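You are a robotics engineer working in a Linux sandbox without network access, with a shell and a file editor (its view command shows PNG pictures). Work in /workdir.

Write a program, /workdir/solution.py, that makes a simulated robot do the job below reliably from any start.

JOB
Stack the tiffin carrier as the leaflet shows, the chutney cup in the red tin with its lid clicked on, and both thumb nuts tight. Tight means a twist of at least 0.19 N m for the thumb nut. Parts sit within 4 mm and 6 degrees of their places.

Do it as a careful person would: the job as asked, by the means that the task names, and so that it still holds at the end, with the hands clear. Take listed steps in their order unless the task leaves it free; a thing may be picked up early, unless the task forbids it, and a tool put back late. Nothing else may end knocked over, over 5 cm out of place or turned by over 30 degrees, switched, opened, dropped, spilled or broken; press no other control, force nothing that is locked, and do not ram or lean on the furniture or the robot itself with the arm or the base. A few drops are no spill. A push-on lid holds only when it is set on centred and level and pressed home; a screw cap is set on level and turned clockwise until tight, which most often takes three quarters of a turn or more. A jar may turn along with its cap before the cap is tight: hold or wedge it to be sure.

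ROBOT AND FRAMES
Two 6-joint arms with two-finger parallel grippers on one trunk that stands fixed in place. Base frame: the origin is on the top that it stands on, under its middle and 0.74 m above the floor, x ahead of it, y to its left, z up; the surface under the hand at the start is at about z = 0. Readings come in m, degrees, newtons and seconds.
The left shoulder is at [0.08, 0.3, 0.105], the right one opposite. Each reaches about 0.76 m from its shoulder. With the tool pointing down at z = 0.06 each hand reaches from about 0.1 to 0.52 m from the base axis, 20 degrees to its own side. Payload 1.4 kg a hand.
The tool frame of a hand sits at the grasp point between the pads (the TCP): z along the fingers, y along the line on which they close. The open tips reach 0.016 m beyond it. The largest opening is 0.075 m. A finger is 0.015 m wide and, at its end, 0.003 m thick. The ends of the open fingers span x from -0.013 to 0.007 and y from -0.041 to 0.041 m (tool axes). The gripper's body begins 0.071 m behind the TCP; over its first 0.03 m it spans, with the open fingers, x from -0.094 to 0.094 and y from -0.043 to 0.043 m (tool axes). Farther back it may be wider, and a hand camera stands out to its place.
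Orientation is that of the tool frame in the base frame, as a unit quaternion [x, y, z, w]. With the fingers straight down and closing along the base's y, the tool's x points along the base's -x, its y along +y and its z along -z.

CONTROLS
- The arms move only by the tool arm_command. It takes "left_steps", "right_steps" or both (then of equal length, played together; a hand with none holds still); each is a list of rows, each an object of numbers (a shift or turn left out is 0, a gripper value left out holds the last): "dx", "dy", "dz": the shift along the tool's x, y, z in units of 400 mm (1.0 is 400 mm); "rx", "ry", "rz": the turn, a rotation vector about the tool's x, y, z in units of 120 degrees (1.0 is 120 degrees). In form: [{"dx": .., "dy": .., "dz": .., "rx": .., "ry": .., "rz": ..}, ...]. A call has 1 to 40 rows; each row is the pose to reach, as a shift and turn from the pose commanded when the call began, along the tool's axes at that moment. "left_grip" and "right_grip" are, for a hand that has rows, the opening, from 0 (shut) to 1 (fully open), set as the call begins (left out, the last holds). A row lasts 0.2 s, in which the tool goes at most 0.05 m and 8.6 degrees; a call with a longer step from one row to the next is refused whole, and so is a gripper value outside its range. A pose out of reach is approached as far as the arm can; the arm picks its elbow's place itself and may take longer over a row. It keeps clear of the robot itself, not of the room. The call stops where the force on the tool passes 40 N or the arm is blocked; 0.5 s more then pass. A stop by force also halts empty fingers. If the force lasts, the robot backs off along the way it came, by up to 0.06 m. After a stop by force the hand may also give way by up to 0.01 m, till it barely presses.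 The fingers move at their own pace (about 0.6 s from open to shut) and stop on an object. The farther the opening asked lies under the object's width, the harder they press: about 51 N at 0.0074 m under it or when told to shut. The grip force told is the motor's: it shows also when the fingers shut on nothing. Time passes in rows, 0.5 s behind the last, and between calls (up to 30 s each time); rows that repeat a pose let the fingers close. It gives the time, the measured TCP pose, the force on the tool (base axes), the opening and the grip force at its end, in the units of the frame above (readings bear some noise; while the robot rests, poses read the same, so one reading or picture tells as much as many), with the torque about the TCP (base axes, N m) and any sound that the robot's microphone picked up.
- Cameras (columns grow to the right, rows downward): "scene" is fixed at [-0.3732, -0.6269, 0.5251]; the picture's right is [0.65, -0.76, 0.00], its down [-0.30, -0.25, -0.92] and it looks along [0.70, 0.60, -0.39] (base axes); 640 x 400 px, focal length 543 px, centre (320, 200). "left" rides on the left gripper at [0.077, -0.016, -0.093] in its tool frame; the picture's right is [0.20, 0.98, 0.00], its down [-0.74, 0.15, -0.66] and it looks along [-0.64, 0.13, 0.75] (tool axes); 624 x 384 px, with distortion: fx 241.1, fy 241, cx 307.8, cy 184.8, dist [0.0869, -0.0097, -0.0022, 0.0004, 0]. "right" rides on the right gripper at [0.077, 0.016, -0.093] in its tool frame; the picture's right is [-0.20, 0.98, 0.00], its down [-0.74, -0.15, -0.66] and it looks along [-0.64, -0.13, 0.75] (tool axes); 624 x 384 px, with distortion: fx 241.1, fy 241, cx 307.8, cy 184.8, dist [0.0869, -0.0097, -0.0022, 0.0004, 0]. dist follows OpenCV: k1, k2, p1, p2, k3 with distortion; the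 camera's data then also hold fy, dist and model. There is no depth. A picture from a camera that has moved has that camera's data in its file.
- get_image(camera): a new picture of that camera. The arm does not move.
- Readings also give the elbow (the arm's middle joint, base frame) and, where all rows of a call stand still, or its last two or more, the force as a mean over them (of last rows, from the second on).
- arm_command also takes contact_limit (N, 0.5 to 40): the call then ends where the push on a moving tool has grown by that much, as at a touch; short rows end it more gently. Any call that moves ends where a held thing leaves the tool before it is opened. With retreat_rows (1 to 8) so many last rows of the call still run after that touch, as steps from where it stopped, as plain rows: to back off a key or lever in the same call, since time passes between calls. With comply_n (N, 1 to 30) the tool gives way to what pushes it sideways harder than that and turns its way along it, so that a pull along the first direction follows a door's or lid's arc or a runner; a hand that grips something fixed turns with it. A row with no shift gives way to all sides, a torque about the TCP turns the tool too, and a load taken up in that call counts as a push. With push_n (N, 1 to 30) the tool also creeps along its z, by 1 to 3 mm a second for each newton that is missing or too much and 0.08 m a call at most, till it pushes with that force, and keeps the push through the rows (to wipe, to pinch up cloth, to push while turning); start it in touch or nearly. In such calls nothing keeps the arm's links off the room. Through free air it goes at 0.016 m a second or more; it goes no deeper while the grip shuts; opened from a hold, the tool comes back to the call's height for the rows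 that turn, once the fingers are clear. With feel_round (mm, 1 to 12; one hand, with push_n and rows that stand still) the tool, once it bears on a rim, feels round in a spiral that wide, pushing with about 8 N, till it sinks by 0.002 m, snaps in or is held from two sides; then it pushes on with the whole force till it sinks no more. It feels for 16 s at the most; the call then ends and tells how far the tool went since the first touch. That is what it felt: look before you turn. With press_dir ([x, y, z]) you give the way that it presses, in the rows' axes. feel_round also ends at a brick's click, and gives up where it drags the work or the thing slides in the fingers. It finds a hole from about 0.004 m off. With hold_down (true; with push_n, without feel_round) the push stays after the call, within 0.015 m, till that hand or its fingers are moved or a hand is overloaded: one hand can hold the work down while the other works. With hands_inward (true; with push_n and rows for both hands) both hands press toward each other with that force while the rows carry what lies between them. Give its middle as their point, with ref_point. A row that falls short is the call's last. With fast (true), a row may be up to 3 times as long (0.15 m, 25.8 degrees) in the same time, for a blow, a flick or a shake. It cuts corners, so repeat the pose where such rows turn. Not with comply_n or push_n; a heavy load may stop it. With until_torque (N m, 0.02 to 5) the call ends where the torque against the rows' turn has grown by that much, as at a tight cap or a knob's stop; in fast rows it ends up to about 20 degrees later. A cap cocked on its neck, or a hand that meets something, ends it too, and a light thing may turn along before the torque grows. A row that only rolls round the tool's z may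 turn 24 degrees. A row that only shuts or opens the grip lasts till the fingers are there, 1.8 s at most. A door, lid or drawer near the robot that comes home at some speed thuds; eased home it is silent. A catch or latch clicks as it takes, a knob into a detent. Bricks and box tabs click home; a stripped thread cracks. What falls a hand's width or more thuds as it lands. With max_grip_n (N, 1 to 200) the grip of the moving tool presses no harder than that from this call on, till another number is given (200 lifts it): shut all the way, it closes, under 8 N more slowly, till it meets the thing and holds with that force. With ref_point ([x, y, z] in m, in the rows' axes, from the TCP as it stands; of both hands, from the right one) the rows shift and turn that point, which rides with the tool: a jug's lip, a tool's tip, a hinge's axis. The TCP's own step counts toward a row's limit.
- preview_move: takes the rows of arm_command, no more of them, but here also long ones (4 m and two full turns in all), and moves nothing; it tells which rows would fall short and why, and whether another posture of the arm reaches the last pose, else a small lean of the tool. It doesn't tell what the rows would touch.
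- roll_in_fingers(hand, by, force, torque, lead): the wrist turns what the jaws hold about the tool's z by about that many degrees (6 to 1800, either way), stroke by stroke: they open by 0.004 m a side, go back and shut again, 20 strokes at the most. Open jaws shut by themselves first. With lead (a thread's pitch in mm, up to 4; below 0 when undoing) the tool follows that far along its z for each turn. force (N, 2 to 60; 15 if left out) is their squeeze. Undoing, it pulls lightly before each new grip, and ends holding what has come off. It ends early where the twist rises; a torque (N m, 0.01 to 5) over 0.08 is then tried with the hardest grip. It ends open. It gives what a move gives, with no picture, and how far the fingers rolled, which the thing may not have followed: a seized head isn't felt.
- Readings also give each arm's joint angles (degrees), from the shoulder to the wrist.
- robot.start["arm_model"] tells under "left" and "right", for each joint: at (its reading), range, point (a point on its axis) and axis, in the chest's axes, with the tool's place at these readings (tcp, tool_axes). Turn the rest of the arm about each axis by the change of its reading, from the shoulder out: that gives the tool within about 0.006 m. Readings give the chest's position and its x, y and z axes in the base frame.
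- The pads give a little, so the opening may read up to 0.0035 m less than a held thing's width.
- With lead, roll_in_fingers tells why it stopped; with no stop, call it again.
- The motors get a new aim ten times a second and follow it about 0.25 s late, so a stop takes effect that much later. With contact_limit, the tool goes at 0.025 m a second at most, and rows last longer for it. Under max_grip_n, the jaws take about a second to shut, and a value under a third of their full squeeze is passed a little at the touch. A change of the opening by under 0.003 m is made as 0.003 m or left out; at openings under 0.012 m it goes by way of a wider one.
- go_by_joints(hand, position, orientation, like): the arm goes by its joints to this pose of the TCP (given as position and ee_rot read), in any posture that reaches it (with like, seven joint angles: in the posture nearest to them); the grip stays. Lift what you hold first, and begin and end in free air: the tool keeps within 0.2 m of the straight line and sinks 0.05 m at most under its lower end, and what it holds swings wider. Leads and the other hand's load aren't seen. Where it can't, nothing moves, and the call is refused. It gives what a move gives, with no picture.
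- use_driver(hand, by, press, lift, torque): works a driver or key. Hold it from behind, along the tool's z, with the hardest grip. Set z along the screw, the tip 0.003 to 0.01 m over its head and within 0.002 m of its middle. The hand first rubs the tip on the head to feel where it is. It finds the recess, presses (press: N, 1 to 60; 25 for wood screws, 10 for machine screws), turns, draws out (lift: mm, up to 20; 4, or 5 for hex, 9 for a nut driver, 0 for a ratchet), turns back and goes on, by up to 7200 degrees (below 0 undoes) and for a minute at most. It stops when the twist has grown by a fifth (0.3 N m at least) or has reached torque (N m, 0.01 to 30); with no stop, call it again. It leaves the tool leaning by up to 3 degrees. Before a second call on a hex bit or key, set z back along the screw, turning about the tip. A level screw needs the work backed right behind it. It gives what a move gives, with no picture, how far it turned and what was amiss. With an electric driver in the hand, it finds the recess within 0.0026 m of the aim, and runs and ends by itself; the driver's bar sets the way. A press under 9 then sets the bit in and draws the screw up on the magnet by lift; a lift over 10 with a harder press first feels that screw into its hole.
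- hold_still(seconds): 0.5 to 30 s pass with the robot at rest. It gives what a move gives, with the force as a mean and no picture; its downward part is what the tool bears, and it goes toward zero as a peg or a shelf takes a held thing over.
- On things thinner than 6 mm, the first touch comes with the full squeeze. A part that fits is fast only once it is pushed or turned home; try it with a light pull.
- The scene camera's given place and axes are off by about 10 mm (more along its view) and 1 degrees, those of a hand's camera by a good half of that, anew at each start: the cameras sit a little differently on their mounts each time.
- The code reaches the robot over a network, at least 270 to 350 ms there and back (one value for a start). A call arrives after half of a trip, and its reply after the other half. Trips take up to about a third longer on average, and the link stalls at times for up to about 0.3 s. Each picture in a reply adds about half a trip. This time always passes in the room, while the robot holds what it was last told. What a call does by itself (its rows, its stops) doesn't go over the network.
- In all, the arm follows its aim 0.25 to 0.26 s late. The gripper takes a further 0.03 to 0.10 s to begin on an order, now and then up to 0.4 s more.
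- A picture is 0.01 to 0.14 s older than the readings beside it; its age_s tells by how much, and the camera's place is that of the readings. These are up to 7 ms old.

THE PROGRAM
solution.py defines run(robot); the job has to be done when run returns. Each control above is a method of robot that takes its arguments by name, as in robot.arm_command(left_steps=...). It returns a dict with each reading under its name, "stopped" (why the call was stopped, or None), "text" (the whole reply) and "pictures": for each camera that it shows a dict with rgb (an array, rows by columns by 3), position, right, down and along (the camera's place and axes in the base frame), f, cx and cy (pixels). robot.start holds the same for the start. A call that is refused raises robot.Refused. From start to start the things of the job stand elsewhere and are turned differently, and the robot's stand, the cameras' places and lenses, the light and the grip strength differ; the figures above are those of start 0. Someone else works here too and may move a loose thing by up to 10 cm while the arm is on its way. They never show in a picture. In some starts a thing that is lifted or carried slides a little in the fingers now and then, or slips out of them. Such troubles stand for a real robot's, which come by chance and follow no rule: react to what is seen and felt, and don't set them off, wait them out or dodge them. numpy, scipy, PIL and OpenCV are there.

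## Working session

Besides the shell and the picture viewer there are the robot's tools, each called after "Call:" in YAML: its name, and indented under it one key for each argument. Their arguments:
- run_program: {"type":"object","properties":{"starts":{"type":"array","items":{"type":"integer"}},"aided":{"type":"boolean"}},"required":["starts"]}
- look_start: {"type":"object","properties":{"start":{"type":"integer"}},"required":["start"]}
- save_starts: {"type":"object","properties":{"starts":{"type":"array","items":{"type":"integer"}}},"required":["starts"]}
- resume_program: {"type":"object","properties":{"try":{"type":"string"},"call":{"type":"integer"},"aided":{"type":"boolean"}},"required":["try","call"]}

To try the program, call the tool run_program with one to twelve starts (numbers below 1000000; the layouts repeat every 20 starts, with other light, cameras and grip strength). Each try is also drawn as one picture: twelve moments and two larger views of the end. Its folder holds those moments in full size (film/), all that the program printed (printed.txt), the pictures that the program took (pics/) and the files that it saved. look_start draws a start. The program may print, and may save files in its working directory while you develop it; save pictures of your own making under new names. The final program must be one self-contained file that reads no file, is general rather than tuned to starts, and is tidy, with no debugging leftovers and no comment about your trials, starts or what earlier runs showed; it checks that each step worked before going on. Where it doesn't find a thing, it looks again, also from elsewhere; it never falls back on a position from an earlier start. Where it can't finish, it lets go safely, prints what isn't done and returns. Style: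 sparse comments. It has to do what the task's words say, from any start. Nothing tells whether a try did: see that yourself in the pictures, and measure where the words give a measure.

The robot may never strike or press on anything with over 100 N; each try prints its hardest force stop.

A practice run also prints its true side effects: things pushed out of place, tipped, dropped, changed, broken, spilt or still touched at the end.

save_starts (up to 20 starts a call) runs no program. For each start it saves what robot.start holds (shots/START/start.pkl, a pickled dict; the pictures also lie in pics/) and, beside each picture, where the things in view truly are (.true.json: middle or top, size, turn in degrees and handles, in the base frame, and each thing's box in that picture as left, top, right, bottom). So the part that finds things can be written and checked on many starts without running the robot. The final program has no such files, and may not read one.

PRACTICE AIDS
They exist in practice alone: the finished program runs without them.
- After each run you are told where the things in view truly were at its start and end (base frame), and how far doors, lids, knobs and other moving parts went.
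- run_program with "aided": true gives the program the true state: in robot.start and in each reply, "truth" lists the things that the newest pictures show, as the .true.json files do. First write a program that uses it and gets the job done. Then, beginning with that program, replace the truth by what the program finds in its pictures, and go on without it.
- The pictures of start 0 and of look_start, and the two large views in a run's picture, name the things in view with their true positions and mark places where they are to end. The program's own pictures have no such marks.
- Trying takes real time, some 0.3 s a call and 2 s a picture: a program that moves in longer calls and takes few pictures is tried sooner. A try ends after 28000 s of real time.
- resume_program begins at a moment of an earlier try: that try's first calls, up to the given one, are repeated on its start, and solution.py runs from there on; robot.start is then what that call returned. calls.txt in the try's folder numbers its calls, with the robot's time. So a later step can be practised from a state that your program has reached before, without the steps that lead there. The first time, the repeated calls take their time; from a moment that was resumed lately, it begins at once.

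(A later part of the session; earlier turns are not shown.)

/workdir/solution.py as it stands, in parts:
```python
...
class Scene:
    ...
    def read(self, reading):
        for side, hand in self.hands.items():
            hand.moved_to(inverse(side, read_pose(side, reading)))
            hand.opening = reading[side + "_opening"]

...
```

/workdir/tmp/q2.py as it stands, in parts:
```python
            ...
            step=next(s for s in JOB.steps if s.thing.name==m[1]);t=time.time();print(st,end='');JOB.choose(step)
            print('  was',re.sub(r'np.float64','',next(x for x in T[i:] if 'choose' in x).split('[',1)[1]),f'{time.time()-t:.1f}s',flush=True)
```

Call:
run_program:
  starts: [1000,1017,1005,1012]

```text
start 1000: the program ran to its end; ended at 1690 s after 750 calls; force stops 0; side effects: none; picture: runs/034_start1000/film.png
truly, at the start (base frame, m): tiffin frame middle [0.378, 0.021, 0.106], turned 180.0 degrees; green tiffin tin middle [0.446, -0.367, 0.028], turned -85.0 degrees; blue tiffin tin middle [0.285, 0.329, 0.028], turned -75.0 degrees; yellow tiffin tin middle [0.297, -0.162, 0.028], turned -76.0 degrees; red tiffin tin middle [0.442, 0.32, 0.028], turned -84.0 degrees; chutney cup middle [0.465, 0.185, 0.016], turned -90.0 degrees; tiffin lid middle [0.442, -0.189, 0.017], turned -93.0 degrees; tiffin handle middle [0.322, -0.357, 0.025], turned -61.0 degrees; chutney cup lid middle [0.385, 0.185, 0.009], turned -90.0 degrees; thumb nut middle [0.324, 0.152, 0.011], turned 136.0 degrees; thumb nut middle [0.263, 0.185, 0.011], turned -90.0 degrees; small tiffin tray middle [0.37, 0.275, 0.006], turned -90.0 degrees; large tiffin tray middle [0.372, -0.278, 0.006], turned -89.0 degrees; tiffin leaflet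 middle [0.638, 0.314, 0.133], turned -90.0 degrees
truly, at the end (base frame, m): tiffin frame middle [0.364, 0.024, 0.106], turned -179.0 degrees; green tiffin tin middle [0.365, 0.025, 0.029], turned 1.0 degrees; blue tiffin tin middle [0.364, 0.023, 0.071], turned 0.0 degrees; yellow tiffin tin middle [0.364, 0.025, 0.113], turned 1.0 degrees; red tiffin tin middle [0.364, 0.026, 0.155], turned -179.0 degrees; tiffin lid middle [0.364, 0.026, 0.186], turned 1.0 degrees; tiffin handle middle [0.363, 0.024, 0.218], turned 1.0 degrees; thumb nut middle [0.298, 0.023, 0.209], turned -178.0 degrees; thumb nut middle [0.43, 0.025, 0.209], turned 138.0 degrees; large tiffin tray middle [0.372, -0.278, 0.006], turned -89.0 degrees; small tiffin tray middle [0.37, 0.275, 0.006], turned -90.0 degrees; roti cloth middle [0.206, 0.731, 0.013], its own corners [[0.13, 0.736, 0.001], [0.206, 0.778, 0.001], [0.332, 0.782, 0.001], [0.219, 0.68, 0.001]], 30% lying open
The carrier is stacked, the cup's lid has clicked, and the nuts took 0.31 and 0.46 N m.

start 1017: the program ran to its end; ended at 1782 s after 761 calls; force stops 0; side effects: none; picture: runs/034_start1017/film.png
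truly, at the start (base frame, m): tiffin frame middle [0.244, -0.191, 0.106], turned 176.0 degrees; green tiffin tin middle [0.392, -0.57, 0.028], turned -86.0 degrees; blue tiffin tin middle [0.248, 0.12, 0.028], turned -95.0 degrees; yellow tiffin tin middle [0.248, -0.392, 0.028], turned -93.0 degrees; red tiffin tin middle [0.392, 0.12, 0.028], turned -84.0 degrees; chutney cup middle [0.415, -0.015, 0.016], turned -90.0 degrees; tiffin lid middle [0.392, -0.392, 0.017], turned -94.0 degrees; tiffin handle middle [0.275, -0.573, 0.025], turned -84.0 degrees; chutney cup lid middle [0.335, -0.015, 0.009], turned -90.0 degrees; thumb nut middle [0.262, 0.002, 0.011], turned 30.0 degrees; thumb nut middle [0.211, -0.048, 0.011], turned 42.0 degrees; large tiffin tray middle [0.32, -0.48, 0.006], turned -90.0 degrees; small tiffin tray middle [0.32, 0.075, 0.006], turned -90.0 degrees; tiffin leaflet middle [0.589, 0.05, 0.133], turned -91.0 degrees; roti cloth middle [0.156, 0.531, 0.013], its own corners [[0.08, 0.536, 0.001], [0.156, 0.578, 0.001], [0.282, 0.582, 0.001], [0.169, 0.48, 0.001]], 30% lying open
truly, at the end (base frame, m): tiffin frame middle [0.241, -0.183, 0.106], turned 173.0 degrees; green tiffin tin middle [0.243, -0.183, 0.029], turned -7.0 degrees; blue tiffin tin middle [0.243, -0.182, 0.071], turned 173.0 degrees; yellow tiffin tin middle [0.243, -0.182, 0.113], turned -7.0 degrees; red tiffin tin middle [0.242, -0.182, 0.155], turned 173.0 degrees; tiffin lid middle [0.243, -0.182, 0.186], turned -7.0 degrees; tiffin handle middle [0.243, -0.182, 0.218], turned -7.0 degrees; thumb nut middle [0.176, -0.175, 0.209], turned -33.0 degrees; thumb nut middle [0.307, -0.191, 0.209], turned -6.0 degrees; roti cloth middle [0.156, 0.531, 0.013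], its own corners [[0.08, 0.536, 0.001], [0.156, 0.578, 0.001], [0.282, 0.582, 0.001], [0.169, 0.48, 0.001]], 30% lying open; large tiffin tray middle [0.32, -0.48, 0.006], turned -90.0 degrees
The carrier is stacked, the cup's lid has clicked, and the nuts took 0.43 and 0.28 N m.

start 1005: the program ran to its end; ended at 1525 s after 658 calls; force stops 0; side effects: none; picture: runs/034_start1005/film.png
truly, at the start (base frame, m): tiffin frame middle [0.286, -0.025, 0.106], turned -11.0 degrees; green tiffin tin middle [0.395, -0.395, 0.028], turned -84.0 degrees; blue tiffin tin middle [0.226, 0.269, 0.029], turned 157.0 degrees; yellow tiffin tin middle [0.246, -0.221, 0.028], turned -91.0 degrees; red tiffin tin middle [0.392, 0.27, 0.028], turned -84.0 degrees; chutney cup middle [0.445, 0.116, 0.016], turned -10.0 degrees; tiffin lid middle [0.39, -0.217, 0.017], turned -92.0 degrees; tiffin handle middle [0.251, -0.399, 0.025], turned -80.0 degrees; chutney cup lid middle [0.343, 0.142, 0.009], turned -73.0 degrees; thumb nut middle [0.27, 0.135, 0.011], turned -90.0 degrees; thumb nut middle [0.213, 0.135, 0.011], turned -90.0 degrees; large tiffin tray middle [0.32, -0.307, 0.006], turned -88.0 degrees; small tiffin tray middle [0.32, 0.225, 0.006], turned -90.0 degrees; tiffin leaflet middle [0.586, 0.263, 0.133], turned -89.0 degrees
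truly, at the end (base frame, m): tiffin frame middle [0.277, -0.027, 0.106], turned -10.0 degrees; green tiffin tin middle [0.277, -0.026, 0.029], turned -10.0 degrees; blue tiffin tin middle [0.278, -0.027, 0.071], turned 171.0 degrees; yellow tiffin tin middle [0.278, -0.026, 0.113], turned 171.0 degrees; red tiffin tin middle [0.278, -0.027, 0.155], turned 170.0 degrees; tiffin lid middle [0.277, -0.026, 0.185], turned -9.0 degrees; tiffin handle middle [0.277, -0.029, 0.218], turned -10.0 degrees; thumb nut middle [0.212, -0.016, 0.209], turned 178.0 degrees; thumb nut middle [0.342, -0.038, 0.209], turned 141.0 degrees; large tiffin tray middle [0.32, -0.307, 0.006], turned -88.0 degrees; small tiffin tray middle [0.32, 0.225, 0.006], turned -90.0 degrees; roti cloth middle [0.156, 0.681, 0.013], its own corners [[0.08, 0.686, 0.001], [0.156, 0.728, 0.001], [0.282, 0.732, 0.001], [0.169, 0.63, 0.001]], 30% lying open
Setback: it slipped out of the fingers.
The carrier is stacked, the cup's lid has clicked, and the nuts took 0.43 and 0.35 N m.

start 1012: the program ran to its end; ended at 1758 s after 758 calls; force stops 0; side effects: none; picture: runs/034_start1012/film.png
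truly, at the start (base frame, m): tiffin frame middle [0.322, -0.092, 0.106], turned -31.0 degrees; green tiffin tin middle [0.442, -0.47, 0.028], turned -86.0 degrees; blue tiffin tin middle [0.298, 0.22, 0.028], turned -95.0 degrees; yellow tiffin tin middle [0.298, -0.292, 0.028], turned -93.0 degrees; red tiffin tin middle [0.442, 0.22, 0.028], turned -84.0 degrees; chutney cup middle [0.45, 0.076, 0.016], turned -162.0 degrees; tiffin lid middle [0.442, -0.292, 0.017], turned -94.0 degrees; tiffin handle middle [0.144, -0.37, 0.021], turned -96.0 degrees; chutney cup lid middle [0.385, 0.085, 0.009], turned -90.0 degrees; thumb nut middle [0.32, 0.085, 0.011], turned -90.0 degrees; large tiffin tray middle [0.37, -0.38, 0.006], turned -90.0 degrees; small tiffin tray middle [0.37, 0.175, 0.006], turned -90.0 degrees; tiffin leaflet middle [0.642, 0.195, 0.133], turned -88.0 degrees
truly, at the end (base frame, m): tiffin frame middle [0.312, -0.103, 0.106], turned -53.0 degrees; green tiffin tin middle [0.314, -0.103, 0.029], turned -53.0 degrees; blue tiffin tin middle [0.313, -0.104, 0.071], turned -54.0 degrees; yellow tiffin tin middle [0.314, -0.102, 0.113], turned -53.0 degrees; red tiffin tin middle [0.313, -0.104, 0.155], turned -53.0 degrees; tiffin lid middle [0.313, -0.103, 0.185], turned -53.0 degrees; tiffin handle middle [0.312, -0.105, 0.218], turned -53.0 degrees; thumb nut middle [0.272, -0.05, 0.209], turned -141.0 degrees; thumb nut middle [0.352, -0.156, 0.209], turned 105.0 degrees; large tiffin tray middle [0.37, -0.38, 0.006], turned -90.0 degrees; small tiffin tray middle [0.37, 0.175, 0.006], turned -90.0 degrees
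Setback: the cup lid has been moved.
Setback: the carrier is out of sight.
The carrier is stacked, the cup's lid has clicked, and the nuts took 0.33 and 0.29 N m.
```

```bash
cd /workdir; export OMP_NUM_THREADS=1; grep -v -E "arm_command|get_image" runs/034_start1012/calls.txt runs/034_start1005/calls.txt; timeout 200 python tmp/replay.py 034_start1012 540 960 .322 -.092 -31 | sed 's/np.float64//g' | cut -c1-50 | paste - - - | cut -c1-170; python - <<'E'
import cv2,numpy as np
ims=[cv2.imread(f'/workdir/runs/{r}/film.png')[600:1000,0:640] for r in ('034_start1000','034_start1017','034_start1005','034_start1012')]
cv2.imwrite('/workdir/tmp/a.png',np.vstack([np.hstack(ims[:2]),np.hstack(ims[2:])]))
E
```

```text
runs/034_start1005/calls.txt:168 441.8 s go_by_joints
runs/034_start1005/calls.txt:169 442.9 s go_by_joints
540_right.png 12 0 [322. -92.] 329 [(209.0), (209.	542_right.png 12 0 [322. -92.] 329 [(209.0), (209.	544_right.png 12 0 [322. -92.] 329 [(209.0), (209.
549_right.png 12 1 [324. -81.] 324 [(209.0), (209.	553_right.png 2 4 [327. -92.] 328 [(207.4), (220.6	554_left.png 2 3 [327. -92.] 329 [(206.7), (219.7)
557_right.png 2 3 [325. -91.] 329 [(206.6), (219.7	558_left.png 2 2 [325. -91.] 330 [(206.7), (220.2)	560_right.png 2 3 [325. -91.] 329 [(206.7), (220.2
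561_left.png 2 3 [324. -91.] 329 [(206.8), (220.2)	563_right.png 2 3 [325. -92.] 329 [(206.8), (220.2	564_left.png 2 3 [327. -91.] 330 [(207.0), (220.2)
566_right.png 2 4 [325. -92.] 328 [(207.5), (218.7	567_left.png 2 3 [326. -92.] 329 [(207.6), (218.0)	569_right.png 2 4 [325. -92.] 328 [(207.7), (217.6
570_left.png 2 4 [326. -92.] 328 [(207.7), (217.3)	572_right.png 2 4 [326. -92.] 328 [(207.9), (217.4	573_left.png 2 2 [326. -92.] 328 [(207.9), (217.3)
578_right.png 2 2 [325. -93.] 326 [(207.9), (217.2	579_left.png 2 2 [325. -93.] 327 [(207.9), (217.2)	580_right.png 8 2 [325. -92.] 328 [(207.9), (217.2
582_right.png 2 4 [323. -92.] 328 [(208.0), (217.4	583_right.png 2 4 [323. -91.] 328 [(208.0), (217.5	585_right.png 2 3 [323. -89.] 326 [(208.0), (217.3
588_left.png 2 4 [326. -89.] 328 [(208.0), (217.4)	589_right.png 2 4 [323. -92.] 327 [(208.0), (217.4	591_left.png 2 4 [326. -90.] 328 [(208.1), (217.4)
592_right.png 2 4 [324. -91.] 327 [(208.0), (217.5	595_left.png 2 4 [325. -89.] 327 [(208.3), (217.6)	598_right.png 2 4 [321. -97.] 329 [(208.3), (217.8
601_left.png 2 4 [320. -98.] 330 [(208.4), (217.8)	604_right.png 2 4 [ 317. -101.] 329 [(208.4), (217	608_left.png 2 4 [ 315. -102.] 329 [(208.4), (217.
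611_left.png 2 4 [ 311. -103.] 331 [(208.3), (217.	615_left.png 2 3 [317. -98.] 334 [(208.2), (217.8)	616_right.png 2 3 [317. -99.] 334 [(208.2), (217.9
618_right.png 2 4 [ 318. -101.] 335 [(208.2), (217	621_left.png 2 4 [ 319. -102.] 335 [(208.2), (217.	624_right.png 2 4 [ 314. -102.] 332 [(208.2), (217
627_left.png 2 4 [ 314. -101.] 331 [(208.2), (217.	630_right.png 2 4 [ 312. -102.] 330 [(208.1), (217	634_left.png 2 4 [ 314. -102.] 331 [(208.1), (217.
637_left.png 2 4 [ 311. -102.] 332 [(208.0), (217.	641_left.png 2 3 [318. -97.] 335 [(207.9), (217.9)	642_right.png 2 3 [315. -98.] 335 [(207.9), (217.9
644_right.png 2 4 [317. -98.] 335 [(207.9), (217.9	647_left.png 2 4 [ 318. -101.] 333 [(207.8), (217.	650_right.png 2 4 [ 315. -102.] 333 [(207.8), (217
653_left.png 2 4 [ 316. -102.] 332 [(207.8), (218.	656_right.png 2 4 [ 312. -102.] 331 [(207.7), (218	659_left.png 2 4 [ 313. -102.] 331 [(207.7), (218.
663_left.png 2 4 [ 312. -103.] 332 [(207.6), (218.	667_left.png 2 3 [ 318. -100.] 335 [(207.5), (218.	668_right.png 2 3 [316. -99.] 336 [(207.5), (218.0
670_right.png 2 4 [ 317. -100.] 336 [(207.5), (218	673_left.png 2 4 [ 319. -101.] 334 [(207.4), (218.	676_right.png 2 4 [ 314. -100.] 331 [(207.4), (218
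679_left.png 2 4 [ 314. -103.] 333 [(207.3), (218.	683_left.png 2 3 [320. -99.] 336 [(207.2), (218.0)	684_right.png 2 3 [317. -99.] 335 [(207.2), (218.0
686_left.png 2 4 [321. -99.] 335 [(207.2), (218.0)	689_right.png 2 3 [ 317. -102.] 334 [(207.2), (218	692_left.png 2 4 [ 316. -100.] 331 [(207.1), (218.
696_right.png 2 4 [314. -99.] 330 [(207.1), (218.0	699_left.png 2 4 [ 314. -100.] 330 [(207.0), (218.	702_right.png 2 4 [ 314. -101.] 331 [(207.0), (218
705_left.png 2 4 [ 313. -104.] 332 [(206.9), (218.	709_left.png 2 4 [ 321. -100.] 336 [(206.8), (218.	710_right.png 2 3 [ 317. -100.] 335 [(206.8), (218
712_left.png 2 4 [ 320. -100.] 334 [(206.8), (218.	715_left.png 2 4 [ 319. -101.] 334 [(206.7), (218.	718_left.png 2 4 [319. -99.] 333 [(206.7), (218.0)
721_left.png 2 4 [320. -97.] 331 [(206.6), (218.0)	727_right.png 8 2 [ 312. -101.] 315 [(206.6), (217	728_right.png 2 4 [ 313. -103.] 316 [(206.5), (218
732_left.png 2 4 [ 310. -105.] 313 [(206.5), (218.	735_right.png 2 4 [ 313. -104.] 315 [(206.5), (218	736_right.png 2 4 [ 314. -104.] 316 [(206.5), (218
737_right.png 2 4 [ 314. -104.] 316 [(206.5), (218	742_left.png 2 4 [ 313. -107.] 315 [(206.4), (218.	743_right.png 2 4 [ 313. -104.] 317 [(206.3), (218
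745_left.png 2 4 [ 312. -107.] 316 [(206.3), (218.	746_right.png 2 4 [ 312. -105.] 316 [(206.2), (218	751_right.png 2 4 [ 313. -105.] 315 [(206.2), (218
758_left.png 2 4 [ 314. -107.] 317 [(206.1), (218.	770_right.png 2 2 [ 312. -108.] 316 [(206.2), (218	777_right.png 2 3 [ 312. -107.] 314 [(206.2), (218
785_right.png 2 3 [ 314. -107.] 314 [(206.2), (218	797_left.png 2 4 [ 317. -109.] 312 [(206.1), (218.	804_right.png 2 2 [ 316. -109.] 313 [(206.1), (218
812_left.png 2 4 [ 319. -106.] 306 [(206.1), (218.	813_right.png 2 4 [ 316. -104.] 307 [(206.0), (218	816_left.png 2 4 [ 317. -106.] 306 [(205.9), (218.
817_right.png 2 4 [ 316. -106.] 307 [(205.9), (218		
```

View /workdir/tmp/a.png

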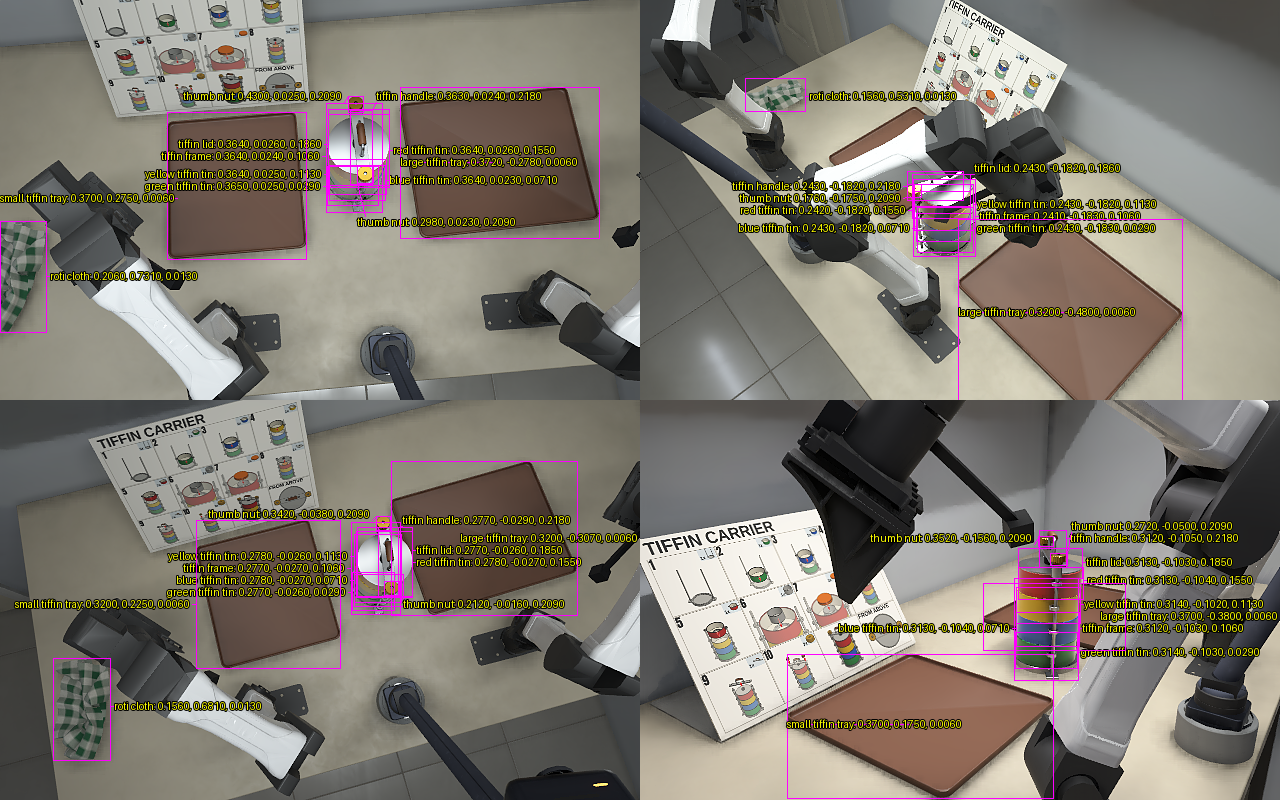

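Call:
run_program:
  starts: [1003,1006]

```text
start 1003: the program ran to its end; ended at 1664 s after 666 calls; force stops 0; side effects: none; picture: runs/035_start1003/film.png
truly, at the start (base frame, m): tiffin frame middle [0.356, -0.091, 0.106], turned -85.0 degrees; green tiffin tin middle [0.445, -0.482, 0.028], turned -84.0 degrees; blue tiffin tin middle [0.296, 0.21, 0.028], turned -98.0 degrees; yellow tiffin tin middle [0.296, -0.308, 0.028], turned -91.0 degrees; red tiffin tin middle [0.439, 0.203, 0.028], turned -87.0 degrees; chutney cup middle [0.455, 0.067, 0.016], turned -93.0 degrees; tiffin lid middle [0.434, -0.275, 0.017], turned 81.0 degrees; tiffin handle middle [0.301, -0.486, 0.025], turned -80.0 degrees; chutney cup lid middle [0.375, 0.071, 0.009], turned -93.0 degrees; thumb nut middle [0.31, 0.074, 0.011], turned -93.0 degrees; thumb nut middle [0.253, 0.077, 0.011], turned -93.0 degrees; large tiffin tray middle [0.37, -0.394, 0.006], turned -88.0 degrees; small tiffin tray middle [0.365, 0.162, 0.006], turned -93.0 degrees; tiffin leaflet middle [0.64, 0.22, 0.133], turned -90.0 degrees
truly, at the end (base frame, m): tiffin frame middle [0.368, -0.078, 0.106], turned -93.0 degrees; blue tiffin tin middle [0.369, -0.078, 0.071], turned -93.0 degrees; yellow tiffin tin middle [0.37, -0.078, 0.113], turned -93.0 degrees; red tiffin tin middle [0.368, -0.077, 0.155], turned -93.0 degrees; tiffin lid middle [0.369, -0.078, 0.186], turned 87.0 degrees; tiffin handle middle [0.368, -0.079, 0.218], turned 87.0 degrees; thumb nut middle [0.371, -0.012, 0.209], turned -66.0 degrees; thumb nut middle [0.364, -0.144, 0.209], turned -53.0 degrees; large tiffin tray middle [0.37, -0.394, 0.006], turned -88.0 degrees; small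 tiffin tray middle [0.365, 0.162, 0.006], turned -93.0 degrees
Setback: it slipped out of the fingers.
The carrier is stacked, the cup's lid has clicked, and the nuts took 0.44 and 0.34 N m.

start 1006: the program ran to its end; ended at 1589 s after 621 calls; force stops 0; side effects: none; picture: runs/035_start1006/film.png
truly, at the start (base frame, m): tiffin frame middle [0.312, 0.012, 0.106], turned 101.0 degrees; green tiffin tin middle [0.444, -0.383, 0.028], turned -86.0 degrees; blue tiffin tin middle [0.298, 0.32, 0.028], turned -95.0 degrees; yellow tiffin tin middle [0.28, -0.187, 0.028], turned -57.0 degrees; red tiffin tin middle [0.442, 0.32, 0.028], turned -84.0 degrees; chutney cup middle [0.493, 0.196, 0.016], turned 74.0 degrees; tiffin lid middle [0.466, -0.172, 0.017], turned 16.0 degrees; tiffin handle middle [0.3, -0.384, 0.025], turned -82.0 degrees; chutney cup lid middle [0.385, 0.185, 0.009], turned -90.0 degrees; thumb nut middle [0.32, 0.185, 0.011], turned -90.0 degrees; thumb nut middle [0.263, 0.185, 0.011], turned -90.0 degrees; small tiffin tray middle [0.37, 0.275, 0.006], turned -90.0 degrees; large tiffin tray middle [0.372, -0.294, 0.006], turned -90.0 degrees; tiffin leaflet middle [0.64, 0.32, 0.133], turned -90.0 degrees
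truly, at the end (base frame, m): tiffin frame middle [0.308, 0.018, 0.106], turned 94.0 degrees; green tiffin tin middle [0.308, 0.018, 0.029], turned -86.0 degrees; blue tiffin tin middle [0.309, 0.018, 0.071], turned -86.0 degrees; yellow tiffin tin middle [0.308, 0.019, 0.113], turned -85.0 degrees; red tiffin tin middle [0.31, 0.018, 0.155], turned -86.0 degrees; tiffin lid middle [0.31, 0.019, 0.186], turned 94.0 degrees; tiffin handle middle [0.309, 0.018, 0.218], turned 94.0 degrees; thumb nut middle [0.303, 0.084, 0.209], turned 130.0 degrees; thumb nut middle [0.313, -0.048, 0.209], turned -118.0 degrees; large tiffin tray middle [0.371, -0.293, 0.006], turned -90.0 degrees; small tiffin tray middle [0.369, 0.275, 0.006], turned -90.0 degrees; roti cloth middle [0.206, 0.731, 0.013], its own corners [[0.13, 0.736, 0.001], [0.206, 0.778, 0.001], [0.332, 0.782, 0.001], [0.219, 0.68, 0.001]], 30% lying open
Setback: it slipped out of the fingers.
The carrier is stacked, the cup's lid has clicked, and the nuts took 0.33 and 0.33 N m.
```

```bash
cd /workdir && cmp solution.py final_033.py && echo identical && python -c "import ast;ast.parse(open('solution.py').read());print('parses')" && wc -l solution.py && grep -nE "open\(|pickle|truth|imwrite|\.save\(" solution.py | head
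```

```text
identical
parses
2512 solution.py
```

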